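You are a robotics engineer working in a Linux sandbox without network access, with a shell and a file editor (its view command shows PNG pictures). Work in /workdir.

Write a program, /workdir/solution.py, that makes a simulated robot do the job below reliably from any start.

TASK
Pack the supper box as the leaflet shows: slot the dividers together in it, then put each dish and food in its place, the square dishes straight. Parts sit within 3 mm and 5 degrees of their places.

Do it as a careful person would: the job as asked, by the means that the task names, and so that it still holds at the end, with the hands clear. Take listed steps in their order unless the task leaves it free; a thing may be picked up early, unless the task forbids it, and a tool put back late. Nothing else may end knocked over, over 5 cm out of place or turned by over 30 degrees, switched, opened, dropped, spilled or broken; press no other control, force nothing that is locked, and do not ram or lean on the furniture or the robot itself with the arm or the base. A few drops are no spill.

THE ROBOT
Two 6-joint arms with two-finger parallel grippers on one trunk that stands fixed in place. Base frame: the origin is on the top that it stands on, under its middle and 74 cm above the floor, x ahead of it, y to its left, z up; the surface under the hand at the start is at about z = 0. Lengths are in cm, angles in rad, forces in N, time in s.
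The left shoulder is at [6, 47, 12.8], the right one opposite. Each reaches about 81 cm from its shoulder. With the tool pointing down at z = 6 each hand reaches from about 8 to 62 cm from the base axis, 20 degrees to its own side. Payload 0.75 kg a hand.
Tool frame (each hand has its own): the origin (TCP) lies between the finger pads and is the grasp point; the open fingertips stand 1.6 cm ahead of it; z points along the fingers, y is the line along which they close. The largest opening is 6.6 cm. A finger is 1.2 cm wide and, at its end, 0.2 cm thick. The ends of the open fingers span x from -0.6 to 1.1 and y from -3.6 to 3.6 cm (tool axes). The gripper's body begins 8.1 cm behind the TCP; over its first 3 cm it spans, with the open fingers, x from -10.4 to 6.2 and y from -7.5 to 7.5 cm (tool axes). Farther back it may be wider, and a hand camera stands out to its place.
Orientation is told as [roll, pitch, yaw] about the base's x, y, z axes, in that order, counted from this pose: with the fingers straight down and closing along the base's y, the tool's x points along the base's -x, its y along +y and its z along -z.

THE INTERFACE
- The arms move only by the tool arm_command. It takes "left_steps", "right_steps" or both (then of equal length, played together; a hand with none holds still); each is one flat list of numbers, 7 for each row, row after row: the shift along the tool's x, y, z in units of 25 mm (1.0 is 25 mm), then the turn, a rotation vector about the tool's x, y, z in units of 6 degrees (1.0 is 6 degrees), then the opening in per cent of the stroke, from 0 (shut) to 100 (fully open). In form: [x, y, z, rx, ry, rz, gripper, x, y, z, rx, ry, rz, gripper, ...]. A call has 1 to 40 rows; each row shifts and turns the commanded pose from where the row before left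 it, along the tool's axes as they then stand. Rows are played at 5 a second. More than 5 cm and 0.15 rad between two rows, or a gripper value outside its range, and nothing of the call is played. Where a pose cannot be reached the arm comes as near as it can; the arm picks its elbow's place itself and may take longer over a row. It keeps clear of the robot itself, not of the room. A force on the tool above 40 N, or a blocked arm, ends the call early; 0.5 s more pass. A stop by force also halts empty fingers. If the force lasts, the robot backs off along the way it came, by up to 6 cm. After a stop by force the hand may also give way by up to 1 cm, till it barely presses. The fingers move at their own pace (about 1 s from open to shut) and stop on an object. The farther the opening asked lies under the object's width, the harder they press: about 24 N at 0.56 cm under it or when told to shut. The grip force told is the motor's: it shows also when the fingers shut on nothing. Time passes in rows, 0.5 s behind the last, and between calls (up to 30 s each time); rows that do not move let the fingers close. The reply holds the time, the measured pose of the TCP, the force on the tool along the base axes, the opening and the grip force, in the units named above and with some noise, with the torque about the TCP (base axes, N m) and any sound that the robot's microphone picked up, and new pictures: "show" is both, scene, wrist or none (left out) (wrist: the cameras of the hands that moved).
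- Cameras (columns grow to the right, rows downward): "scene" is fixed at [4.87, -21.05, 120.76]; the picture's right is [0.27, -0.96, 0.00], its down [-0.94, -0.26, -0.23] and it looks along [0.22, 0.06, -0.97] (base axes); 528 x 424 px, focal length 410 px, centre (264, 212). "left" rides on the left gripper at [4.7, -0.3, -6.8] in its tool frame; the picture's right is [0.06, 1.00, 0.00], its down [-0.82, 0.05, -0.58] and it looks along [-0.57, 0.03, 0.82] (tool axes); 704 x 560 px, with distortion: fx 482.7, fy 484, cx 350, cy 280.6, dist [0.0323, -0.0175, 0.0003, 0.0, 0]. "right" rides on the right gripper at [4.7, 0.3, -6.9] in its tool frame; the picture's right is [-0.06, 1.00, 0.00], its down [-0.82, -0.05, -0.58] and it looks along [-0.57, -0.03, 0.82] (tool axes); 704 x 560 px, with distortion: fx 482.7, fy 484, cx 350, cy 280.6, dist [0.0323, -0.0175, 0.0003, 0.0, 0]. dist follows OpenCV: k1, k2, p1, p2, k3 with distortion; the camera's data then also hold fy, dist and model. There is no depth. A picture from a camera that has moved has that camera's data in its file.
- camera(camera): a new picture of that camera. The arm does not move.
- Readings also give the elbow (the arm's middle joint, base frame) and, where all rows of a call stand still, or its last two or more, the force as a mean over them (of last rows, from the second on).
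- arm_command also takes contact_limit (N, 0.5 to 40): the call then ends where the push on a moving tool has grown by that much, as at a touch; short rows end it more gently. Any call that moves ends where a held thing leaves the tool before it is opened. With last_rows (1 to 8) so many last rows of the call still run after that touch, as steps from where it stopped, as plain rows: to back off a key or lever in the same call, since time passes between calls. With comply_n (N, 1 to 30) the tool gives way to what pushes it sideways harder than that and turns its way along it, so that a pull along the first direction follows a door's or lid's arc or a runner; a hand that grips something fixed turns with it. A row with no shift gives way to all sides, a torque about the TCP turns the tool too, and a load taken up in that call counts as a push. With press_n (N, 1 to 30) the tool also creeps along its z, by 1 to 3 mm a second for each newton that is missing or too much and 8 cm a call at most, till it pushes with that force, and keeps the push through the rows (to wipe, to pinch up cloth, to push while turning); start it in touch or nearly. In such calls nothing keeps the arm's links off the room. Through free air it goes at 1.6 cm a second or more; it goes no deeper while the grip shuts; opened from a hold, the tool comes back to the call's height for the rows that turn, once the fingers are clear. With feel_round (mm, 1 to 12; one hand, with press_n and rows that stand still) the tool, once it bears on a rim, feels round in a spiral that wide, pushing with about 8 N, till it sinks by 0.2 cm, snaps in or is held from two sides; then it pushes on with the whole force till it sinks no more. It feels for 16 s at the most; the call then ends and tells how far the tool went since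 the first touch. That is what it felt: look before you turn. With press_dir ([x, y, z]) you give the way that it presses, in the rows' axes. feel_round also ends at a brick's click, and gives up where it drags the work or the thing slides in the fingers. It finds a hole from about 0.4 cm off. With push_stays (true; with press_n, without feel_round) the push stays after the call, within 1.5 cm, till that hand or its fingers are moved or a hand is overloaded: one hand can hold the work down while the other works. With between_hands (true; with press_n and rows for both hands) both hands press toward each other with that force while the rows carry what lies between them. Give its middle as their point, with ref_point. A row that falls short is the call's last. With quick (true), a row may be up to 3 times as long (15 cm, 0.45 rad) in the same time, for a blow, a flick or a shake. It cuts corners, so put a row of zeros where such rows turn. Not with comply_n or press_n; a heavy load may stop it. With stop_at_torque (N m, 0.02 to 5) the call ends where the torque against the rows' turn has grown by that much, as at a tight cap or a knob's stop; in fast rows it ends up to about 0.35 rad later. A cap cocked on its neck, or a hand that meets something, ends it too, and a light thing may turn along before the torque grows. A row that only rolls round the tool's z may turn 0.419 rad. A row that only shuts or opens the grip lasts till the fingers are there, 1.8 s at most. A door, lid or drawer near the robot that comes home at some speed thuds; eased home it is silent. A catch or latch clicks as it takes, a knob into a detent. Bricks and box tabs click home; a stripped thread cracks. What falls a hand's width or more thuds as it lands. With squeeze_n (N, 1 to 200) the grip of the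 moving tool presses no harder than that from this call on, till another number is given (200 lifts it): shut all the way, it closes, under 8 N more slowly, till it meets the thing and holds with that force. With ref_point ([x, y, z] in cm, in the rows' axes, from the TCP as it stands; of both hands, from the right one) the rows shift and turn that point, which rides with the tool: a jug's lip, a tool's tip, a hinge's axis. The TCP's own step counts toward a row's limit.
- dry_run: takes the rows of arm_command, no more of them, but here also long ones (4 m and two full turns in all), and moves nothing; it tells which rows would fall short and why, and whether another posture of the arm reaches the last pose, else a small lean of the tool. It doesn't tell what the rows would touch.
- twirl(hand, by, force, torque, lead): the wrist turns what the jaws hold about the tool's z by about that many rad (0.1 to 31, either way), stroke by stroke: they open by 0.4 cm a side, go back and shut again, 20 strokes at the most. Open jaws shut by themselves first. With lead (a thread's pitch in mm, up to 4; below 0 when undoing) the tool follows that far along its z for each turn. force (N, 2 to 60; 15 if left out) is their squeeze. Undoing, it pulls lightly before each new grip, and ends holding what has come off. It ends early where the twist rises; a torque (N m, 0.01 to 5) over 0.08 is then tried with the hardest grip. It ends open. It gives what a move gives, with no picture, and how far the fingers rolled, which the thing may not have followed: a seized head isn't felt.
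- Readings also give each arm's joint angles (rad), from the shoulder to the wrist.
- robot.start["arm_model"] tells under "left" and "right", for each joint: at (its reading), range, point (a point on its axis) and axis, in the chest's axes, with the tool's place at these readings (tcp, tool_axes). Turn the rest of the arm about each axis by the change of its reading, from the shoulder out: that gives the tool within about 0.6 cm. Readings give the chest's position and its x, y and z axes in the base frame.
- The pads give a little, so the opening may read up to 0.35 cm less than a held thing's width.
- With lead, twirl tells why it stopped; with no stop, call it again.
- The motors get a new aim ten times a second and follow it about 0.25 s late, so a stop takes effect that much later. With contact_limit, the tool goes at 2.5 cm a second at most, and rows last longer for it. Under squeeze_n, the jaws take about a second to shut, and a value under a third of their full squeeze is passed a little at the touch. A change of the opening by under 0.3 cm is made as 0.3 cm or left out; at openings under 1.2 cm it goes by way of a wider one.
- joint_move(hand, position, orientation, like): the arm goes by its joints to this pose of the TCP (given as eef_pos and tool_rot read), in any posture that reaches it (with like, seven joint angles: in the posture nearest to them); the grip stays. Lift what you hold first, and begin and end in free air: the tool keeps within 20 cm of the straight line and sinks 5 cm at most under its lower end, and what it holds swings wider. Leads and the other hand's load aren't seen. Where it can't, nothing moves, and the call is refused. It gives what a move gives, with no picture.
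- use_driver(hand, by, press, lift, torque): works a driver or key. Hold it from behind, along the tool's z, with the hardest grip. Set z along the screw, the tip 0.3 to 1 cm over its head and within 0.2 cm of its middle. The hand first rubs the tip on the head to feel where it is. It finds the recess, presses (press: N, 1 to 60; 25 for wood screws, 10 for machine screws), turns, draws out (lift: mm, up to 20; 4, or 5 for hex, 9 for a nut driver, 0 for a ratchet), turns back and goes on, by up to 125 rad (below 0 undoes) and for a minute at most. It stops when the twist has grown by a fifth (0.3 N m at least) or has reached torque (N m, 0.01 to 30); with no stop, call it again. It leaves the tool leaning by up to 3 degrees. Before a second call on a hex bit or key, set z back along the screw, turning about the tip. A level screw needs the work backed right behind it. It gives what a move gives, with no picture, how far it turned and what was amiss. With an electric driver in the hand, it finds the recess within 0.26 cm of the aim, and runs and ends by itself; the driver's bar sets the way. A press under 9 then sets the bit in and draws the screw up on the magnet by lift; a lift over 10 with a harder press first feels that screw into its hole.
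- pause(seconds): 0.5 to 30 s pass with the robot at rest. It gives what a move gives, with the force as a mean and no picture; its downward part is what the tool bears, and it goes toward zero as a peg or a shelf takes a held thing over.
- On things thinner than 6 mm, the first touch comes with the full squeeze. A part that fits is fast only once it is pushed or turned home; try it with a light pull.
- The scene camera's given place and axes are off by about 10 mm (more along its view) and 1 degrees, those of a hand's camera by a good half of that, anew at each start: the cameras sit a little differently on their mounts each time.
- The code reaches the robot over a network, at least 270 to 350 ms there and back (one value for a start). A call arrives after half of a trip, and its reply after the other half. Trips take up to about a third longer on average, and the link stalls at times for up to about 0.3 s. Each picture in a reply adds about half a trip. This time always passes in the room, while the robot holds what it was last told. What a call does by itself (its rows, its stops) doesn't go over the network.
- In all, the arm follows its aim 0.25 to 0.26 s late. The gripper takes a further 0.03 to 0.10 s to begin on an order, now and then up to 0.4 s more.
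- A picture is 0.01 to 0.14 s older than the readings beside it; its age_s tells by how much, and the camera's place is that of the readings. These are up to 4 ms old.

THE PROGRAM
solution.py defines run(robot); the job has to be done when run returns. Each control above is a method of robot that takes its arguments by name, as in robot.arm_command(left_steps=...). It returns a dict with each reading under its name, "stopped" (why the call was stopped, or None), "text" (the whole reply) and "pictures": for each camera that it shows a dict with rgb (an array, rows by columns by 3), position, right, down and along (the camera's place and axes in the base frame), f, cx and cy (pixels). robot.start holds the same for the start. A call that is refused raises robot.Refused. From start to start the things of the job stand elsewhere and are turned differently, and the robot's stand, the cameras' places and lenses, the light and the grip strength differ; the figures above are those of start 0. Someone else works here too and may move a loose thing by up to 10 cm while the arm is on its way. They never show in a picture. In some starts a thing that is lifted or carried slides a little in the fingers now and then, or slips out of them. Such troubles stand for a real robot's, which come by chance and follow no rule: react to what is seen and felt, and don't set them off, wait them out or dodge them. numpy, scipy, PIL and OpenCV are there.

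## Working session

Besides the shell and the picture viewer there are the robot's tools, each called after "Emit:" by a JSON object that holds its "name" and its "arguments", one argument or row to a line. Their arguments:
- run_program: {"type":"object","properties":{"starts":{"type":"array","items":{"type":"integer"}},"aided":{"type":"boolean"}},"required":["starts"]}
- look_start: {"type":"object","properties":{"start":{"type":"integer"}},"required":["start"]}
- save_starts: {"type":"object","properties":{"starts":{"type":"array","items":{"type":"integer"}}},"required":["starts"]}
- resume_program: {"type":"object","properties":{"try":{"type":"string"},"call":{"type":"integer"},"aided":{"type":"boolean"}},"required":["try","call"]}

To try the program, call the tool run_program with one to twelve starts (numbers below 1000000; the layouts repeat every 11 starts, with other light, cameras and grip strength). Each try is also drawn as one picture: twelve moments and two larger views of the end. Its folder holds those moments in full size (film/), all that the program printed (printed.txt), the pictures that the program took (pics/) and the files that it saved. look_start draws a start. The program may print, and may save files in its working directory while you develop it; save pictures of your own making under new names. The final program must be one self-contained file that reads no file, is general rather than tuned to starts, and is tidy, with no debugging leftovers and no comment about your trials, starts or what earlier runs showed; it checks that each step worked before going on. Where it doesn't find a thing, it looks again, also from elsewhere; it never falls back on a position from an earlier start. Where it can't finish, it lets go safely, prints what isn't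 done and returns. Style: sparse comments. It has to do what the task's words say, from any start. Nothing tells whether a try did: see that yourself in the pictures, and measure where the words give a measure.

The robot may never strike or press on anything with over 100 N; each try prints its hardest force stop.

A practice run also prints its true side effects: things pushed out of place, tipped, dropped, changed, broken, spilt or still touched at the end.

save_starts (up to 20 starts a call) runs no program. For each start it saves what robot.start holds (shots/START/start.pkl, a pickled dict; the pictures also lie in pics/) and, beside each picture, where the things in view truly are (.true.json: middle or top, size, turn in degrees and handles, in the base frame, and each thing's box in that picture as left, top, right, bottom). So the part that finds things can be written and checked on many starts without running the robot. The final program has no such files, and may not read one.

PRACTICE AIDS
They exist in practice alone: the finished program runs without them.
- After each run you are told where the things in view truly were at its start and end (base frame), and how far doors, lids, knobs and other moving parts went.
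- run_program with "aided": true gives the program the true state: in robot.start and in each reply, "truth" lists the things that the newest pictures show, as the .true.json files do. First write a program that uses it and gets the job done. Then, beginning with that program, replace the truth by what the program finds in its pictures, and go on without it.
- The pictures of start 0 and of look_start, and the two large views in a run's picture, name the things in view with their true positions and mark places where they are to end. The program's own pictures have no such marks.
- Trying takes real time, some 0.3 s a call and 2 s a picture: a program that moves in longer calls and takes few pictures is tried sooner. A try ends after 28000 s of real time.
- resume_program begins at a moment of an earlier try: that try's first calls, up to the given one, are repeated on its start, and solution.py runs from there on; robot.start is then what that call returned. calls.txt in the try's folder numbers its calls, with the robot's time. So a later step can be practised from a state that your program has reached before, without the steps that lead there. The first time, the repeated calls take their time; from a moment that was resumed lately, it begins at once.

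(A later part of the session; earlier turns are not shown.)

```bash
cd /workdir; cat src/40_box.py src/50_things.py
```

```text
# ---------------------------------------------------------------- box and calibration

BOX_INSIDE, BOX_HEIGHT, BOX_FLOOR, SLOT_TOP = (27.0, 18.0), 4.4, 0.6, 4.2
SLOT_DEPTH = SLOT_TOP - BOX_FLOOR
BOX_RIM = grid(np.linspace(-13.5, 13.5, 7), (-9, 9), [BOX_HEIGHT])
BOX_RIM = np.vstack([BOX_RIM, grid((-13.5, 13.5), np.linspace(-4.5, 4.5, 3), [BOX_HEIGHT])])
BOX_WALLS = [wall for way in (1, -1) for wall in (block(13.8 * way, 0, 2.2, 0.3, 9.6, 2.2),
                                                   block(0, 9.3 * way, 2.2, 14.1, 0.3, 2.2))]
TABLE_COLOUR = np.array([1, 0.733, 0.48])
ERROR_SPREAD = np.r_[np.array([1, 1, 1, 3, 3, 3]) * DEG, [0.5] * 3, [0.5 * DEG] * 3, [0.6] * 3, [0.8 * DEG] * 3]


def match_box(view, pose, reach, blocks=(), divided=False):
    """The red-to-black edges of the rim and the dividers and, close up, the rim against the table."""
    eye, segments = inverse(pose)[:3, 3], []
    for side in range(4):
        spin = turn(Z, side * np.pi / 2)
        far, wide = (13.51, 9.0) if side % 2 == 0 else (9.0, 13.51)
        out = spin[:3, 0] @ eye
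        lines = [(far + 0.03, 4.38, LESS_RED) if out > far else (far, 4.29, LESS_RED)]
        if reach < 10 and out < far + 0.5:
            lines.append((far + 0.585, 4.38, BRIGHTER))
        if divided:
            lines += [(x - 0.3, SLOT_TOP, LESS_RED) for x in ((0,) if side % 2 else (-4.6, 4.6)) if out > x]
        segments += [(*moved(spin, np.array([[x, wide - 0.5, z], [x, 0.5 - wide, z]])), tone) for x, z, tone in lines]
    return view.match_segments(pose, segments, 0.6 if length(eye) > 22 else 0.3, reach, blocks)


def spot_box(views):
    chart = max((view.from_above(view.rgb[..., 0] > 2.0 * view.rgb[..., 1] + 10, BOX_HEIGHT)[0] for view in views),
                key=np.sum)
    return rectangles(chart, BOX_INSIDE, 3, 60, 1)[0] if chart.sum() > 500 else None


def match_fingers(view, pose, reach):
    segments = []
    for side in (1, -1):
        chain = (np.array([[-2.13, 0.45, -4.55], [-0.51, 0, 0], [0.5, 0, 0], [0.5, 0.168, 0], [1.0, 1.3, -2.55]])
                 + [0, view.opening / 2, 0]) * [1, side, 1]
        for start, end in (chain[0:2], chain[1:3], chain[3:5]):
            start, end = start + 0.12 * unit(end - start), end + 0.12 * unit(start - end)
            segments.append((start, end, BRIGHTER) if side > 0 else (end, start, BRIGHTER))
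    return view.match_segments(pose, segments, 0.1, reach, masked=False)


def measure_fingers(views):
    """Matches the outline of the open fingers in the mean of pictures with various backgrounds."""
    arm = views[0].arm
    blend = View(arm, views[0].rgb)
    blend.rgb, blend.opening = np.mean([view.rgb for view in views], 0, np.float32), views[0].opening
    pose, share, matches = refine(np.eye(4), ERROR_SPREAD[12:] * [1, 1, 1, 2, 2, 2], (70, 45, 25, 12, 6, 3, 3),
                                  [(blend, arm.given_mount)], match_fingers)
    if share < 0.6:
        raise Trouble(f'the {arm.name} camera does not show its fingers')
    arm.set_errors(np.r_[arm.errors[:12], offset(pose, np.eye(4))])
    return matches[0]


def adjust(arms, box, sightings, fingers):
    """Finds the arms' errors and the box's pose that explain all sightings (view, matches) of the rim."""
    spread = np.r_[np.tile(ERROR_SPREAD, len(arms)), 20, 20, 1]

    def misses(values):
        for arm, errors in zip(arms, values[:-3].reshape(-1, 18)):
            arm.set_errors(errors)
        pose = box @ flat(*values[-3:])
        return np.concatenate([matches.misses(inverse(view.camera) @ pose) for view, matches in sightings]
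                              + [fingers[arm].misses(inverse(arm.mount)) for arm in arms])

    values = np.concatenate([arm.errors for arm in arms] + [np.zeros(3)])
    for tolerance in (30, 6, 1.5):
        values = robust_fit(misses, values, spread, tolerance, 3)
    misses(values)
    return box @ flat(*values[-3:])


def sight_box(view, box):
    """Matches the rim in one picture without trusting the camera's pose."""
    spread, eyes = [4, 4, 4, 0.1, 0.1, 0.1], [(view, view.camera)]
    for fresh in (False, True):
        start = spot_box([view]) if fresh else box
        if start is not None:
            start = start @ turn(Z, np.pi * (start[:2, 0] @ box[:2, 0] < 0))
            _, share, matches = refine(start, spread, (45, 25, 12, 6, 3, 3), eyes, match_box)
            if share > 0.8 and len(matches[0].points) > 90:
                return view, matches[0]
    return None


def balance(views):
    """Sets a camera's colour gains so that the table has its usual colour."""
    points = grid(np.arange(5, 55, 2), np.arange(-55, 50, 2), [0])
    colours = 1.0 + np.vstack([sample(view.rgb, view.pixels(points[view.sees(points)])[None])[0]
                               for view in views if view.sees(points).any()])
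    views[0].arm.gain = TABLE_COLOUR / (np.median(colours[:, 1]) * np.median(colours / colours[:, 1:2], 0))

# ---------------------------------------------------------------- things

ANY = (-999, 999)
BLUE, GREEN, YELLOW = ((205, 270), (0.2, 2), ANY), ((52, 160), (0.2, 2), ANY), ((37, 60), (0.5, 2), (0.6, 9))
WHITE, PINK, RED = (ANY, (-1, 0.24), (0.6, 9)), ((-40, 16), (0.09, 0.42), (0.7, 9)), ((-20, 4), (0.4, 2), ANY)
ORANGE, OCHRE = ((13, 24.5), (0.42, 2), (0.85, 9)), ((32.5, 41), (0.44, 0.75), (0.7, 9))
BROWN, CREAM, BLACK = ((12, 28), (0.25, 2), (0.25, 0.95)), ((34, 46), (0.2, 0.5), (0.85, 9)), (ANY, ANY, (-1, 0.48))
UMBER, PAPER, GLOSS = ((0, 50), ANY, (0, 0.75)), (ANY, (-1, 0.13), (0.7, 9)), (ANY, ANY, ANY, (-1, 0.25))


def lathe(*profile):
    """A round body from its radii at some heights."""
    angles = np.arange(40) * np.pi / 20
    return np.vstack([np.c_[r * np.cos(angles), r * np.sin(angles), np.full(40, z)] for r, z in profile])


def square(*profile):
    return np.vstack([grid((-r, r), (-r, r), [z]) for r, z in profile])


def pillow(size, radius=0.0):
    ball = unit(grid(*[(0, 0.41, 1)] * 3)[1:]) * radius + np.array(size) / 2 - radius
    return np.unique(np.vstack([ball * signs for signs in corners((2, 2, 2))]), axis=0) + [0, 0, size[2] / 2]


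class Kind:
    """A shape of convex, coloured parts, with its origin in the middle of its bounds.

    It looks the same after a turn by period degrees, and may lie in one of the falls (attitude, odds)."""

    def __init__(self, name, period, falls, parts, marks=(), walls=0, floors=(0, 1.2), screens=(), sheen=None):
        self.name, self.period, self.floors, self.sheen = name, period * DEG, floors, sheen
        self.rests = [(np.eye(4), 1), *falls]
        self.size = np.ptp(np.vstack([part for part, _ in parts]), axis=0)
        self.parts = [(part - [0, 0, self.size[2] / 2], colour) for part, colour in [*parts, *marks]]
        self.solids, self.screens = len(parts), list(screens)
        self.points = np.vstack([part for part, _ in self.parts])
        self.radius = length(self.points).max()
        x, y, z = self.size / 2
        self.hull = grid(np.linspace(-x, x, int(x) + 2), (-y, y), (-z, z))
        self.blocks = [block(0, 0, 0, x, y, z) if period else block(0, 0, 0, x, z)]
        if walls:
            self.blocks = [(turn(Z, k * 2 * np.pi / walls) @ shift(x - 0.16), np.array([0.16, x * np.tan(np.pi / walls), z]))
                           for k in range(walls)]

    def foot(self, pose):
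        return moved(pose, self.points)[:, 2].min()

    def resting(self, pose, floor):
        return shift(z=floor - self.foot(pose)) @ pose

    def outline(self, pose, count, blocks=(), marks=True):
        """Points, tangents and part numbers of the edges that a camera sees of the shape at this pose."""
        parts = [part for part, _ in self.parts[:None if marks else self.solids]]
        spacing = 2 * np.pi * min(self.radius, 7) / length(pose[:3, 3]) / count
        pieces, fronts = [], []
        for k in np.argsort([length(moved(pose, part).mean(0)) for part in parts]):
            pixels = np.float32(project(np.eye(3), moved(pose, parts[k])) * 500)
            ring = parts[k][cv2.convexHull(pixels, returnPoints=False)[:, 0]]
            runs, rays = np.roll(ring, -1, 0) - ring, unit(moved(pose, ring))
            planes = np.cross(rays, np.roll(rays, -1, 0))
            ends = np.cumsum(length(planes))
            places = np.arange(spacing / 2, ends[-1], spacing)
            side = np.searchsorted(ends, places)
            points = ring[side] + runs[side] * (1 - (ends[side] - places) / length(planes)[side])[:, None]
            seen = ~blocked([*blocks, *carried(pose, self.screens)], np.zeros((1, 3)), moved(pose, points))
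            for front in fronts:
                seen &= (unit(moved(pose, points)) @ front.T).min(1) < -0.005
            fronts.append(unit(planes))
            pieces.append((points[seen], unit(runs[side])[seen], np.full(seen.sum(), k)))
        return map(np.concatenate, zip(*pieces))

    def tints(self, view, pixels, parts):
        """How well the pixels, a row for each point, have the colour of that point's part."""
        fit = np.zeros(pixels.shape[:2], np.float32)
        for k in np.unique(parts):
            fit[parts == k] = sample(tint(view, self.sheen or self.parts[k][1]), pixels[parts == k])
        return fit

    def match(self, view, pose, reach, blocks=()):
        points, tangents, parts = self.outline(pose, 40 + 12 * min(self.radius, 7), blocks)

        def strength(lines, colours):
            step, outward = colours[:, 4:] - colours[:, :-4], 2.5 * (lines[:, 2:3] - lines[:, :1])
            inside, outside = (self.tints(view, lines[:, 2:-2] + way * outward, parts) for way in (-1, 1))
            rise = np.sqrt(length(2 * step - step.mean(2, keepdims=True)) / 7)
            return rise * (1 + (inside - outside) * (0.8 if reach > 3 else 0.3))

        return view.match(pose, points, tangents, reach, strength)

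    def sides(self, view, pose, steps, width, blocks, marks):
        """Colour fit just inside and just outside the outline for each shift, where it is seen, and the parts."""
        back = inverse(view.camera)
        count = (20 + 3 * min(self.radius, 7)) * np.clip(0.3 / width, 0.5, 2)
        points, tangents, parts = self.outline(back @ pose, count, carried(back, blocks), marks)
        points, tangents = moved(back @ pose, points), tangents @ (back @ pose)[:3, :3].T
        pixels = project(view.lens, points[:, None] + steps @ back[:3, :3].T)
        outward = (unit(np.cross(tangents, points))[:, :2] * width * view.lens[0, 0] / points[:, 2:])[:, None]
        seen = ~marked(view.hidden, pixels) & (points[:, 2:] > 2)
        return self.tints(view, pixels - outward, parts), self.tints(view, pixels + outward, parts), seen, parts

    def contrast(self, views, pose, steps, width=0.3, blocks=(), fees=0.0):
        """How well the right colours end at the outline, at the best shift of the pose, and that pose."""
        total, count = 0, 0
        for view in views:
            inside, outside, seen, _ = self.sides(view, pose, steps, width, blocks, False)
            total, count = total + ((inside - outside) * seen).sum(0), count + np.maximum(seen.sum(0), 0.7 * len(seen))
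        scores = total / np.maximum(count, 1) - fees
        return scores.max(), shift(*steps[scores.argmax()]) @ pose

    def colouring(self, views, pose, blocks=()):
        """How well the parts show their colours."""
        samples = [self.sides(view, pose, np.zeros((1, 3)), 0.13, blocks, True) for view in views]
        inside, _, seen, parts = map(np.concatenate, zip(*samples))
        inside, parts = inside[seen], parts[seen[:, 0]]
        return np.mean([min(1, 2 * inside[parts == k].mean()) for k in np.unique(parts)] or [0])

    def fit(self, views, pose, spread, reaches, blocks=(), play=0.04, frame=np.eye(4)):
        """Returns the fitted pose and the share of the outline that lies on edges."""
        screens = {view: carried(inverse(view.camera), blocks) for view in views}
        return refine(pose, spread, reaches, [(view, view.camera) for view in views],
                      lambda view, at, reach: self.match(view, at, reach, screens[view]), play, frame)[:2]

    def end_edges(self, view, pose, slips, blocks):
        """For each slip of a divider along itself, how many points of its ends lie on an edge that reddens outward."""
        back = inverse(view.camera)
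        points, tangents, _ = self.outline(back @ pose, 250, carried(back, blocks))
        points, tangents = (part[np.abs(tangents[:, 0]) < 0.5] for part in (points, tangents))
        pixels = view.pixels(moved(pose, points[:, None] + slips[:, None] * [1, 0, 0]))
        along = view.pixels(moved(pose, points + 0.01 * tangents)) - view.pixels(moved(pose, points))
        outward = unit(along)[:, None, ::-1] * [2, -2]
        red = np.log(cv2.GaussianBlur(np.float32(view.rgb[..., 0]), (0, 0), 0.8) + 15)
        rises = sample(red, pixels + outward) - sample(red, pixels - outward)
        return (np.clip(rises / 0.4, -0.5, 1) * ~marked(view.hidden, pixels)).sum(0)

    def fit_strip(self, views, start, across, blocks):
        """Fits a divider, then its ends apart; returns its pose, the share on edges and whether the ends were clear."""
        pose, _ = self.fit(views, start, [across, across, 0.6, 0.001, 0.08, across / 12], (25, 12, 6, 3), blocks, 0.02, level(start))
        pose, slips = pose @ shift(offset(pose, start)[0]), np.linspace(-1.5, 1.5, 61)
        votes = sum(self.end_edges(view, pose, slips, blocks) for view in views) - 3 * slips ** 2
        pose = pose @ shift(slips[votes.argmax()])
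        pose, share = self.fit(views, pose, [0.1, 0.3, 0.3, 0.001, 0.03, 0.02], (8, 5, 3, 3), blocks, 0.02, level(pose))
        return pose, share, votes.max() > 10 and share > 0.7

    def confirm(self, views, pose, blocks):
        """Fits the shape at rest close to a pose; returns a score up to 1 and the pose."""
        pose, share = self.fit(views, pose, [1, 1, 0.06, 0.01, 0.01, 0.3], (9, 5, 3, 3), blocks)
        if 0.3 < share < 0.8 and len(views) > 1:
            loose = [1, 1, 0.6] + [0.8 / self.radius] * 3
            leaning, better = self.fit(views, pose, loose, (9, 9, 5, 3, 3), blocks)
            pose, share = (leaning, better - 0.12) if better - 0.12 > share else (pose, share)
        contrast, _ = self.contrast(views, pose, np.zeros((1, 3)), blocks=blocks)
        _, odds = max(self.rests, key=lambda rest: np.abs(rest[0][2, :2]) @ np.abs(pose[2, :2]) + rest[0][2, 2] * pose[2, 2])
        return odds * share * self.colouring(views, pose, blocks) * min(1, 0.4 + 1.5 * contrast), pose

    def align(self, views, near, attitude, floor, blocks):
        """The best contrast and pose at rest in an attitude, about a level pose."""
        stages = [(np.arange(0, max(self.period if abs(attitude[2, 2]) > 0.5 else 2 * np.pi, 0.02) - 0.01, 15 * DEG), 2, 2)]
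        if self.radius > 6:
            stages = [(np.array([-3, 0, 3]) * DEG, 7, 5), (np.arange(-2, 3) * DEG, 2, 1)]
        for yaws, along, across in stages:
            steps = grid(np.linspace(-along, along, 17), np.arange(-across, across + 0.1, 0.25), [0]) @ near[:3, :3].T
            poses = [self.resting(near @ turn(Z, yaw) @ attitude, floor) for yaw in yaws]
            contrast, pose = max((self.contrast(views, pose, steps, blocks=blocks) for pose in poses), key=first)
            near = flat(*pose[:2, 3], heading(pose))
        return contrast, pose

    def seek(self, views, near, blocks=(), floors=None):
        """The best score and pose of the shape at rest about a level pose."""
        best = 0, None
        for (attitude, odds), floor in itertools.product(self.rests, floors or self.floors):
            contrast, pose = self.align(views, near, attitude, floor, blocks) if best[0] < odds else (0, None)
            if contrast > 0.1:
                best = max(best, self.confirm(views, pose, blocks), key=first)
        return best

    def spot(self, views, blocks, count, within=True):
        """Scores and poses at the likeliest places in a part of the map, the best first."""
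        height, found = self.size[2] * 0.6 + min(self.floors), []
        for colour, part in {colour: part for part, colour in self.parts[self.solids - 1::-1]}.items():
            charts, seen = map(np.array, zip(*[view.from_above(tint(view, colour), height) for view in views]))
            weights = np.array([view.weight(MAP) for view in views]) * seen
            chart = (charts * weights).sum(0) / (weights.sum(0) + 0.1) * within
            chart[distance_to(blocks, MAP[..., None, :] + [0, 0, 1.7]) < 0] = 0
            extent = np.ptp(part, axis=0)[:2]
            size = np.maximum(0.8 * extent, extent - 1.2) + 0.4
            for near in rectangles(chart, size, 1.8, 1 if self.radius < 6 else 45, count):
                chosen = best_views(views, moved(near, corners(self.size * [0.7, 0.7, 0])) + [0, 0, height], blocks)
                for yaw in (0, np.pi)[:1 + (self.period > 4)] if chosen else ():
                    found.append(self.seek(chosen, near @ turn(Z, yaw), blocks))
        return sorted([pair for pair in found if pair[0]], key=first, reverse=True)


def best_views(views, points, blocks, count=3):
    worth = [view.weight(points).mean() * (view.sees(points) & ~blocked(blocks, view.camera[None, :3, 3], points)).mean() ** 3
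             for view in views]
    return [views[k] for k in np.argsort(worth)[::-1][:count] if worth[k] > 0.15 * max(worth)]


def dish(name, colour, rim):
    return Kind(name, 90, [(ON_SIDE, 0.6), (UPSIDE_DOWN, 0.65)], [(square((2.45, 0), (2.84, 1.78)), colour)],
                [(square((2.81, 1.79)), rim), (square((2.58, 1.8)), colour)], walls=4)


ON_SIDE, ON_END, UPSIDE_DOWN = turn(X, np.pi / 2), turn(Y, np.pi / 2), turn(X, np.pi)
WHITE_DISH, GREEN_DISH = dish('white dish', WHITE, BLUE), dish('green dish', GREEN, UMBER)
BOWL = Kind('blue bowl', 0, [(ON_SIDE, 0.7), (UPSIDE_DOWN, 0.8)],
            [(lathe((1.98, 0), (2.41, 0.44), (2.79, 2.45), (2.74, 2.5)), BLUE)], walls=8)
RADISH = Kind('radish', 0, [(ON_SIDE, 0.95)], [(lathe((1.52, 0), (1.75, 0.26), (1.75, 2.84), (1.52, 3.1)), OCHRE)])
SALMON = Kind('salmon', 180, [(ON_SIDE, 0.85), (ON_END, 0.85)], [(pillow((4.02, 2.63, 2.3), 0.45), ORANGE)])
OMELETTE = Kind('omelette', 180, [(ON_SIDE, 0.85), (ON_END, 0.85)], [(pillow((3.8, 2.8, 2.42), 0.53), YELLOW)])
RICE = Kind('rice cake', 0, [(ON_SIDE, 0.8), (UPSIDE_DOWN, 0.7)],
            [(lathe((2.53, 0), (2.69, 0.34), (2.69, 2.63), (2.54, 2.89)), WHITE),
             (lathe((0.28, 2.85), (0.66, 3.03), (0.81, 3.31), (0.66, 3.59), (0.28, 3.78)), RED)])
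POT = Kind('soy pot', 0, [(ON_SIDE, 0.95)],
           [(lathe((1.51, 0), (1.87, 0.38), (1.87, 3.18), (1.7, 3.68)), BROWN),
            (lathe((1.78, 3.68), (1.78, 4.1)), CREAM), (lathe((0.27, 4.1), (0.5, 4.92)), BROWN)])
SWEET = Kind('bean sweet', 0, [(UPSIDE_DOWN, 0.8)],
             [(lathe((1.8, 0), (2.39, 0.45), (2.43, 1.1), (2.27, 1.9), (1.66, 2.6), (0.8, 2.98), (0.1, 3.1)), PINK)])
LONG_DIVIDER, SHORT_DIVIDER = (
    Kind(name, 180, [(ON_SIDE, 0.9)], [(pillow((span, 0.6, 3.6)), BLACK)], floors=(0, 0.6), sheen=GLOSS)
    for name, span in (('long divider', 26.8), ('short divider', 17.8)))

RACK_SLOTS = ((LONG_DIVIDER, 4.45), (SHORT_DIVIDER, 0), (SHORT_DIVIDER, -4.45))
RACK = block(0, 0, -1.6, 7.5, 6.1, 0.8)
FULL_RACK = Kind('rack', 360, [], [(pillow(kind.size) + [0, y, 0], BLACK) for kind, y in RACK_SLOTS],
                 floors=(0.6,), screens=[RACK])
BOARD = Kind('board', 180, [], [(pillow((25, 17, 1.2), 0.2), CREAM)], floors=(0,))
LEAFLET = Kind('leaflet', 360, [], [(np.array([[x, y, z] for x in (-21, 21) for y, z in ((-9.6, 0), (4.3, 26.2))]), PAPER)])
LEAFLET_STAND = [(shift(y=-2.65) @ turn(X, 62 * DEG) @ shift(z=-2), np.array([21.2, 15, 2.1])), block(0, 4, -3, 21.2, 6, 10)]


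def spot_leaflet(views):
    """The pose of the leaflet, which faces the robot from the far side, and the share of its outline seen."""
    pose = shift(65, -5, 13.3)
    for reach in ((15, 36), (7.5, 7.5)):
        steps = grid(*[np.arange(-far, far + 1, 1.5) for far in reach], [0])
        _, pose = max((LEAFLET.contrast(views, flat(*pose[:2, 3], yaw * DEG, 13.3), steps, 1.2)
                       for yaw in range(-115, -64, 5)), key=first)
    views = sorted(views, key=lambda view: -LEAFLET.contrast([view], pose, np.zeros((1, 3)), 1.2)[0])[:5]
    return LEAFLET.fit(views, pose, [2, 2, 0, 0, 0, 0.1], (25, 12, 6, 3), play=0.1)
```

```bash
cd /workdir; cat src/60_motion.py src/70_job.py
```

```text
# ---------------------------------------------------------------- moving and looking

TRAVEL_HEIGHT = 7.0
POLE = [block(0, 0, 60, 2.5, 60), block(0, 0, 2, 5, 2.5)]
BEHIND_POLE = [block(-10, 0, 60, 10, 4, 60)]
STANDS = [part for y in (47, -47) for part in (block(6, y, 8, 5.5, 8), block(6, y, 1, 9.7, 1.5))]
BACK_OF_TABLE = [block(66, 0, 14, 17, 90, 14)]
PANTRY_CORNERS = [block(74, 52, 5, 10, 20, 5), block(74, -62, 10, 10, 21, 10.5)]
TABLE = grid(np.arange(2, 72, 4), np.arange(-70, 54, 4), [1.5])


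class Cell:
    """The two arms and what stands in their way."""

    def __init__(self, robot):
        self.arms = [Arm(robot, 'left'), Arm(robot, 'right')]
        self.random = np.random.default_rng(0)
        self.furniture = BACK_OF_TABLE
        self.box = None

    def other(self, arm):
        return self.arms[arm is self.arms[0]]

    def nearer(self, point):
        return sorted(self.arms, key=lambda arm: length(arm.shoulder[:3, 3] - point))

    def leeway(self, centres, radii):
        return np.minimum(distance_to(self.furniture + POLE + BEHIND_POLE, centres, radii),
                          distance_to(STANDS, centres[..., :-6, :], radii[:-6]))

    def room(self, arm, joints, floor=TRAVEL_HEIGHT, mate=None):
        """How far the arm is, at these joints, from the floor level, the furniture and the other arm."""
        centres, radii = arm.balls(joints)
        room = self.leeway(centres, radii) - 1.4
        others, sizes = self.other(arm).balls(mate)
        squares = ((centres ** 2).sum(-1)[..., None] + (others ** 2).sum(-1)[..., None, :]
                   - 2 * centres @ np.swapaxes(others, -1, -2))
        room = np.minimum(room, (np.sqrt(np.abs(squares)) - radii[:, None] - sizes).min((-1, -2)) - 2)
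        return np.minimum(room, (centres[..., 2] - radii).min(-1) - floor)

    def route(self, arm, goal):
        """Joint positions that lead to goal through free air, or None."""
        def folded(joints, share):
            return joints + share * (PARKED - joints) * [0, 1, 1, 1, 1, 0]

        start = arm.joints
        needed = max(min(0, self.room(arm, np.array([start, goal])).min() - 0.2), -1.3)
        middle = (start + goal) / 2
        ways = [[]] + [[folded(middle, share)] for share in (0.15, 0.3, 0.6)]
        ways += [[folded(start, share), folded(goal, share)] for share in (0.2, 0.5, 1)]
        for near in ([middle], [folded(start, 0.3), folded(goal, 0.3)]):
            ways += list(near + self.random.normal(0, 0.45, (60, len(near), 6)) * [1, 0.6, 0.6, 1, 1, 2])
        for way in ways:
            stops = [start, *way, goal]
            joints = np.vstack([np.linspace(a, b, int(np.abs(b - a).max() / 0.06) + 4)[1:]
                                for a, b in zip(stops, stops[1:])])
            if all(map(within_limits, way)) and outreach(joints).min() > 6 and self.room(arm, joints).min() > needed:
                return stops[1:]
        return None

    def travel(self, arm, goal):
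        way = self.route(arm, goal)
        if way is None and self.park(self.other(arm)):
            way = self.route(arm, goal)
        if way is None:
            raise Trouble(f'the {arm.name} arm has no free way')
        arm.follow(way, 2.5 if arm.held else 4.0)

    def park(self, arm):
        """Folds an empty arm away; tells whether it moved."""
        way = None if arm.held or np.abs(arm.joints - PARKED).max() < 0.1 else self.route(arm, PARKED)
        if way:
            arm.follow(way, 4.0)
        return bool(way)

    def viewpoints(self, arm, points, distance, elevation, blocks=(), count=1500, targets=None):
        """Random joint positions that aim the camera at the targets, with the points that each sees."""
        targets = points.mean(0)[None] if targets is None else targets
        azimuth, roll = self.random.uniform(-np.pi, np.pi, (2, count))
        cameras = turn(Z, azimuth) @ turn(Y, np.pi / 2 + self.random.uniform(*elevation, count) * DEG) @ turn(Z, roll)
        cameras[:, :3, 3] = (self.random.choice(targets, count)
                             - self.random.uniform(*distance, (count, 1)) * cameras[:, :3, 2])
        cameras = cameras @ turn(X, -self.random.uniform(0.02, 0.25, count))
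        joints = arm.solve(cameras @ inverse(arm.mount))
        good = within_limits(joints) & (distance_to(STANDS, moved(cameras @ inverse(arm.mount), GRIPPER[:, :3])) > 9)
        joints, cameras = joints[good], cameras[good]
        seen = ~marked(finger_mask(arm, FULL_OPENING, 20), project(arm.lens, moved(inverse(cameras), points)))
        eyes = cameras[:, None, :3, 3]
        seen &= ~blocked([*blocks, *POLE], eyes, points[None])
        centres, radii = self.other(arm).balls()
        for centre, radius in zip(centres[radii > 0], radii[radii > 0]):
            part = np.clip(((centre - eyes) * (points - eyes)).sum(2) / ((points - eyes) ** 2).sum(2), 0, 1)
            seen &= length(eyes + part[..., None] * (points - eyes) - centre) > radius + 0.5
        return joints, cameras, seen

    def snap(self, arm):
        view = arm.picture()
        view.hide(self.other(arm))
        return view

    def visit(self, arm, joints, costs):
        """Takes a picture from the cheapest of the joint positions that can be reached."""
        order = np.argsort(costs)[:150]
        order = order[np.isfinite(costs[order])]
        for k in order[self.room(arm, joints[order]) > 0.5][:4] if len(order) else ():
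            way = self.route(arm, joints[k])
            if way:
                arm.jaws = FULL_OPENING
                try:
                    arm.follow(way, 4.0)
                    return self.snap(arm)
                except Trouble as trouble:
                    print(f'Looking round: {trouble}.')
        return None

    def look(self, arm, points, distance, elevation, blocks=(), unlike=None, axis=np.zeros(3)):
        """Takes a picture of the points, from another side (of axis) than the view unlike; None if it cannot."""
        joints, cameras, seen = self.viewpoints(arm, points, distance, elevation, [*blocks, *self.furniture])
        rays, across = cameras[:, :3, 3] - points.mean(0), np.eye(3) - np.outer(axis, axis)
        costs = 10 * (1 - seen.mean(1)) + 0.25 * length(joints - arm.joints) + 0.06 * length(rays)
        if unlike:
            costs += 4 * np.maximum(unit(rays @ across) @ unit((unlike.camera[:3, 3] - points.mean(0)) @ across), 0.3)
        return self.visit(arm, joints, np.where(seen.mean(1) > 0.4, costs, np.inf))

    def survey(self, count, views=()):
        """Adds pictures from high up, count for each arm, of the parts of the table seen least."""
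        views = list(views)
        for arm in self.arms:
            self.park(self.other(arm))
            side = TABLE[TABLE[:, 1] * np.sign(arm.shoulder[1, 3]) > -12]
            for _ in range(count):
                joints, cameras, seen = self.viewpoints(arm, side, (38, 56), (50, 90), count=3000, targets=side)
                lack = np.maximum(1 - sum(view.weight(side) * view.sees(side) for view in views), 0.05)
                gain = np.minimum(view_weight(cameras[:, None, :3, 3] - side) * seen, lack).sum(1)
                views += filter(None, [self.visit(arm, joints, 2 * length(joints - arm.joints) - gain)])
        return views

    def calibration_poses(self, arm, count):
        """Views of the box that differ as much as can be, in a short order."""
        joints, _, seen = self.viewpoints(arm, moved(self.box, BOX_RIM), (24, 48), (38, 90), self.furniture, 5000)
        joints = joints[np.argsort(-seen.mean(1))[:max((seen.mean(1) > 0.7).sum(), 60)][:400]]
        joints = joints[self.room(arm, joints) > 3]
        if len(joints) < count:
            raise Trouble(f'the {arm.name} arm cannot look at the box')
        scaled = joints * [3, 1.5, 1.5, 1, 1, 0.6]
        chosen = [0]
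        while len(chosen) < count:
            chosen.append(length(scaled[:, None] - scaled[chosen]).min(1).argmax())
        poses, rest = [arm.joints], list(joints[chosen])
        while rest:
            poses.append(rest.pop(length(np.array(rest) - poses[-1]).argmin()))
        return poses[1:]

    def calibrate(self):
        """Calibrates both arms on the box and returns the pictures taken, or None if they do not agree."""
        for arm in self.arms:
            arm.set_errors(np.zeros(18))
        views, sightings = self.survey(3), []
        fingers = {arm: measure_fingers([view for view in views if view.arm is arm]) for arm in self.arms}
        self.box = spot_box(views)
        if self.box is None:
            return None
        for arm in self.arms[::-1]:
            self.park(self.other(arm))
            own = []
            for joints in self.calibration_poses(arm, 10):
                for view in filter(None, [self.visit(arm, joints[None], np.zeros(1))]):
                    views.append(view)
                    own += filter(None, [sight_box(view, self.box)])
                    self.box = adjust([arm], self.box, own, fingers) if own else self.box
            if len(own) < 6:
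                return None
            sightings += own
            fingers[arm] = measure_fingers([view for view in views if view.arm is arm])
            balance([view for view in views if view.arm is arm])
        self.box = adjust(self.arms, self.box, sightings, fingers)
        misfits = [np.median(np.abs(matches.misses(inverse(view.camera) @ self.box))) for view, matches in sightings]
        note('calibrated', self.box, len(sightings), max(misfits))
        return views if sorted(misfits)[-2] < 2 else None

# ---------------------------------------------------------------- the job

def grips(width, height, depth, offsets=(0,), attitude=np.eye(4), fee=0.0):
    """Tool poses in a thing's frame that reach depth beyond a point at height, with their widths and costs."""
    return [(attitude @ shift(along, 0, height) @ pointing(0, tilt * DEG) @ shift(z=depth), width,
             fee + ((tilt + 7 * along) / (15 if along else 35)) ** 2)
            for along in offsets for tilt in (0, 15, -15, 30, -30, 40, -40, 50, -50)]


class Thing:
    """Something to be packed: its place in the box, the ways to grip it, and where it was last seen."""

    def __init__(self, kind, x, y, raised, squeeze, ways, yaw=0.0):
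        self.kind, self.squeeze = kind, squeeze
        self.place = flat(x, y, yaw, BOX_FLOOR + raised + kind.size[2] / 2)
        self.spins = turn(Z, np.arange(0, 6.28, kind.period or 15 * DEG))
        if kind is RADISH:
            self.spins = np.vstack([self.spins, self.spins @ UPSIDE_DOWN])
        tools, self.widths, self.fees = map(np.array, zip(*ways))
        self.grips = self.spins @ tools[:, None]
        self.divider = kind in (LONG_DIVIDER, SHORT_DIVIDER)
        # A divider is let go while it still stands proud, and only from a grip at its middle.
        self.drop = shift(z=2.4 * self.divider)
        self.ends = grid((-kind.size[0] / 2, kind.size[0] / 2), [0], [-kind.size[2] / 2])
        self.pose, self.sure, self.done, self.tries = None, False, False, 0


def supper():
    """The things in the order of the leaflet."""
    def dish_grips(width, rim, depth):
        return grips(width, rim, depth) + grips(width - 0.2, 0, 0.4, attitude=UPSIDE_DOWN, fee=6)

    def slice_grips(kind):
        return grips(kind.size[1], 0.3, 0.25) + grips(kind.size[0], 0.3, 0.25, attitude=turn(Z, np.pi / 2), fee=0.7)

    def round_grips(width, height):
        return grips(width, height, 0.3) + grips(width, -height, 0.3, attitude=UPSIDE_DOWN, fee=6)

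    strip = grips(0.6, 0.5, 0.7, (0, 6, -6))
    column, row, dish_floor = 9.2, 4.65, 0.52
    return [Thing(LONG_DIVIDER, 0, 0, 0, 200, strip),
            Thing(SHORT_DIVIDER, -4.6, 0, 0, 200, strip, np.pi / 2),
            Thing(SHORT_DIVIDER, 4.6, 0, 0, 200, strip, np.pi / 2),
            Thing(GREEN_DISH, column, row, 0, 10, dish_grips(5.6, 0.9, 0.6)),
            Thing(WHITE_DISH, 0, row, 0, 10, dish_grips(5.6, 0.9, 0.6)),
            Thing(BOWL, -column, row, 0, 10, dish_grips(5.3, 1.25, 0.8)),
            Thing(OMELETTE, column, row, dish_floor, 4, slice_grips(OMELETTE)),
            Thing(SALMON, 0, row, dish_floor, 4, slice_grips(SALMON)),
            Thing(RADISH, -column, row, dish_floor, 4, grips(3.5, 0.85, 0.3)),
            Thing(SWEET, column, -row, 0, 4, round_grips(4.8, -0.3)),
            Thing(POT, 0, -row, 0, 8, round_grips(3.75, -0.15)),
            Thing(RICE, -column, -row, 0, 4, round_grips(5.25, -0.1))]


def strain(arm, tools):
    """How hard it is for an arm to come down to each tool pose; inf where it cannot."""
    joints, slant = arm.solve(np.array([tools, shift(z=TRAVEL_HEIGHT) @ tools])), np.abs(tools[..., 2, 1])
    good = within_limits(joints).all(0) & (np.ptp(joints, axis=0).max(-1) < 1) & (slant < 0.45)
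    return np.where(good, stiffness(joints).sum(0) + 20 * slant ** 2, np.inf)


def stiffness(joints):
    """A cost that grows toward the ends of the joints' ranges."""
    return np.exp(np.minimum(np.abs(joints - (JOINT_LOW + JOINT_HIGH) / 2) - (JOINT_HIGH - JOINT_LOW) / 2, 1) / 0.15).sum(-1)


def cheapest(costs):
    return np.unravel_index(np.argmin(costs), np.shape(costs))


class Finder(Cell):
    """Keeps track of the box and the things."""

    def __init__(self, robot):
        super().__init__(robot)
        self.things, self.fixtures = supper(), []

    def obstacles(self, but=None, sure=False):
        things = [thing for thing in self.things if thing is not but and thing.pose is not None and thing.sure >= sure]
        return (carried(self.box, BOX_WALLS) + self.fixtures
                + [part for thing in things for part in carried(thing.pose, thing.kind.blocks)])

    def in_box(self, pose):
        return (np.abs((inverse(self.box) @ pose)[:2, 3]) < np.array(BOX_INSIDE) / 2 + 1).all()

    def miss(self, thing):
        """The shift and turn of a thing from its place."""
        steps = np.array([offset(self.box @ thing.place @ spin, thing.pose) for spin in thing.spins])
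        return steps[length(steps[:, 3:]).argmin()]

    def slotted(self, thing, pose):
        """For each end of a divider at a pose, whether it is in its slot."""
        ends = np.abs(moved(inverse(self.box @ thing.place) @ pose, thing.ends) - thing.ends * [0, 0, 1])
        near = np.abs(ends - thing.ends[1] * [1, 0, 0]) < [1.5, 0.5, SLOT_DEPTH - 0.15]
        return near.all(1) & thing.divider & (lean(pose) < 20 * DEG)

    def in_place(self, thing):
        """What has been put right more often is judged by limits nearer to those of the task."""
        step, slack = self.miss(thing), min(0.14 + 0.035 * thing.tries, 0.29)
        note('miss', thing.kind.name, step[:3], step[3:] / DEG, thing.tries)
        if thing.divider:
            return self.slotted(thing, thing.pose).all() and moved(thing.pose, thing.ends)[:, 2].max() < BOX_FLOOR + slack
        return (length(step[:2]) < slack and abs(step[2]) < 0.4 and length(step[3:5]) < 12 * DEG
                and abs(step[5]) * bool(thing.kind.period) < 16 * slack * DEG)

    def awkwardness(self, box):
        """How hard the places are to reach; the box looks the same from both ends."""
        return sum(min((strain(arm, box @ thing.place @ thing.grips).min(1) + thing.fees * thing.widths).min()
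                       for arm in self.arms) for thing in self.things[3:])

    def take_stock(self):
        """Calibrates, then notes where everything seems to be."""
        views = self.calibrate() or self.calibrate() or self.calibrate()
        if not views:
            raise Trouble('the arms could not be calibrated on the box')
        self.box = min(self.box, self.box @ turn(Z, np.pi), key=self.awkwardness)
        leaflet, share = spot_leaflet(views)
        if share < 0.6:
            views = self.survey(3, views)
            leaflet, share = spot_leaflet(views)
        note('leaflet', leaflet, share)
        stand = carried(leaflet, LEAFLET_STAND)
        if share > 0.4:
            self.furniture = stand + PANTRY_CORNERS
        taken = [(self.box, np.array([14.4, 9.9, BOX_HEIGHT]))] + stand + POLE + STANDS
        for _, pose in BOARD.spot(views, taken, 2)[:1]:
            self.fixtures += carried(pose, BOARD.blocks)
        for score, pose in FULL_RACK.spot(views, taken, 4)[:1]:
            note('rack', pose, score)
            self.fixtures += carried(pose, [RACK])
            taken += carried(pose, FULL_RACK.blocks)
            for thing, (_, y) in zip(self.things, RACK_SLOTS):
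                thing.pose = pose @ shift(y=y)
        found = [(score, thing, pose) for thing in self.things[3:] for score, pose in thing.kind.spot(views, taken, 4)]
        for _, thing, pose in sorted(found, key=first, reverse=True):
            if thing.pose is None and all(other.pose is None or length((other.pose - pose)[:2, 3]) > 3
                                          for other in self.things):
                thing.pose = pose
        for thing in self.things[3:]:
            try:
                self.locate(thing)
            except Trouble as trouble:
                print(f'Taking stock: {trouble}.')

    def anchor(self, view):
        """Corrects the camera pose of a picture by the box in it."""
        screens = [part for thing in self.things if thing.pose is not None and not thing.divider
                   for part in carried(thing.pose, thing.kind.blocks)]
        screens += [part for arm in self.arms if arm.held for part in carried(arm.load(), arm.held.kind.blocks)]
        screens = carried(inverse(self.box), screens)
        divided = all(thing.pose is not None and self.in_box(thing.pose) for thing in self.things[:3])
        seen, share, matches = refine(self.box, [0.4, 0.4, 0.15, 0.005, 0.005, 0.012], (25, 12, 6, 3, 3), [(view, view.camera)],
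                                      functools.partial(match_box, blocks=screens, divided=divided))
        step = offset(self.box, seen)
        note('anchor', view, share, matches[0].sought, step[:3], step[3:] / DEG)
        if share < 0.4 or length(step[:2]) > 1 or abs(step[5]) > 3 * DEG:
            self.find_box()
            raise Trouble('the box was not where it had been')
        view.correction = self.box @ inverse(seen)

    def fit_divider(self, thing, views, pose, across):
        """Fits a divider at the box, leaving out what is as black as it: the rim, the outside and the other dividers."""
        for view in views:
            for at, half in carried(self.box, BOX_WALLS):
                outside = (view.camera - at)[:2, 3] @ (at - self.box)[:2, 3] > 0
                view.cover([(at, half) if outside else (shift(z=half[2] - 0.05) @ at, half * [1, 1, 0.02])])
            for other in self.things[:3]:
                if other is not thing and other.done:
                    view.cover(carried(other.pose, other.kind.blocks))
        return thing.kind.fit_strip(views, pose, across, self.obstacles(thing))

    def as_read(self, view, pose):
        """Where a pose in the box lies by the readings of the arm that took the picture."""
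        if self.in_box(pose):
            self.anchor(view)
        return inverse(view.correction) @ pose

    def move_box(self, box):
        for thing in self.things:
            if thing.pose is not None and self.in_box(thing.pose):
                thing.pose = box @ inverse(self.box) @ thing.pose
        self.box = box

    def find_box(self):
        arms = [arm for arm in self.nearer(self.box[:3, 3]) if not arm.held]
        for spread in (1, 1.5):
            views = self.inspect(moved(self.box, BOX_RIM * [spread, spread, 1]), 32 * spread, arms, [])
            for start in filter(np.any, [self.box, spot_box(views)]):
                start = start @ turn(Z, np.pi * (start[:2, 0] @ self.box[:2, 0] < 0))
                box, share, _ = refine(start, [2, 2, 0, 0, 0, 0.1], (45, 25, 12, 6, 3, 3),
                                       [(view, view.camera) for view in views], match_box, 0.1)
                note('find_box', share, offset(self.box, box))
                if share > 0.6:
                    return self.move_box(box)
        raise Trouble('the box was not found again')

    def inspect(self, points, distance, arms, blocks, axis=np.zeros(3)):
        """Two pictures of the points from different sides."""
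        for elevation, farther in ((60, 8), (35, 22)):
            for arm in arms:
                self.park(self.other(arm))
                top = self.look(arm, points, (distance, distance + farther), (elevation, 90), blocks)
                side = top and self.look(arm, points, (distance, distance + 20), (35, 75), blocks, top, axis)
                if side:
                    return [top, side]
        raise Trouble('no camera can look there')

    def examine(self, thing, pose):
        """Looks for a thing at and around a pose; tells whether it is there."""
        kind, blocks, boxed = thing.kind, self.obstacles(thing, sure=not thing.divider), self.in_box(pose)
        views = self.inspect(moved(pose, corners(kind.size + [1.5, 1.5, 0])), 18 + 0.45 * kind.size[0],
                             self.nearer(pose[:3, 3]), blocks, pose[:3, 0] * thing.divider)
        for view in views if boxed else ():
            self.anchor(view)
        if self.slotted(thing, pose).any():
            upright = flat(*pose[:2, 3], heading(pose), pose[2, 3]) @ turn(Y, -np.arcsin(pose[2, 0]))
            fits = [self.fit_divider(thing, views, start, 0.2) for start in (upright, self.box @ thing.place)]
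            options = [(share * kind.colouring(views, found, blocks), found) for found, share, _ in fits]
        else:
            options = [kind.confirm(views, pose, blocks)]
        if max(options, key=first)[0] < (0.5 if boxed else 0.75):
            options += kind.spot(views, blocks, 2, length(MAP - pose[:3, 3]) < 14)
        if thing.divider:
            spine = grid(np.linspace(-8, 8, 9), [0], [1])
            options = [(score * (np.median(distance_to(blocks, moved(found, spine)[:, None])) > 0.3), found)
                       for score, found in options]
        score, found = max(options, key=first)
        note('examine', kind, views, score, found)
        if score < 0.4:
            return False
        thing.pose, thing.sure = found, length((found - pose)[:3, 3]) < 3
        drift = np.mean([offset(self.box, inverse(view.correction) @ self.box) for view in views], 0)
        self.move_box(self.box @ flat(*drift[[0, 1, 5]] / 2))
        return True

    def locate(self, thing):
        """Finds a thing where it was last, else nearby, else anywhere on the table."""
        last = thing.pose
        if last is not None and self.examine(thing, last):
            return
        thing.pose = None
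        for count in (0, 2, 4)[last is None:]:
            views = self.survey(count) if count else self.inspect(last[:3, 3] + grid((-12, 0, 12), (-12, 0, 12), [0]), 36,
                                                                  self.nearer(last[:3, 3]), [])
            for score, pose in thing.kind.spot(views, self.obstacles(thing, sure=True), 4)[:1 + count // 2]:
                if score > 0.15 and self.examine(thing, pose):
                    return
        raise Trouble(f'the {thing.kind.name} was not found')
```

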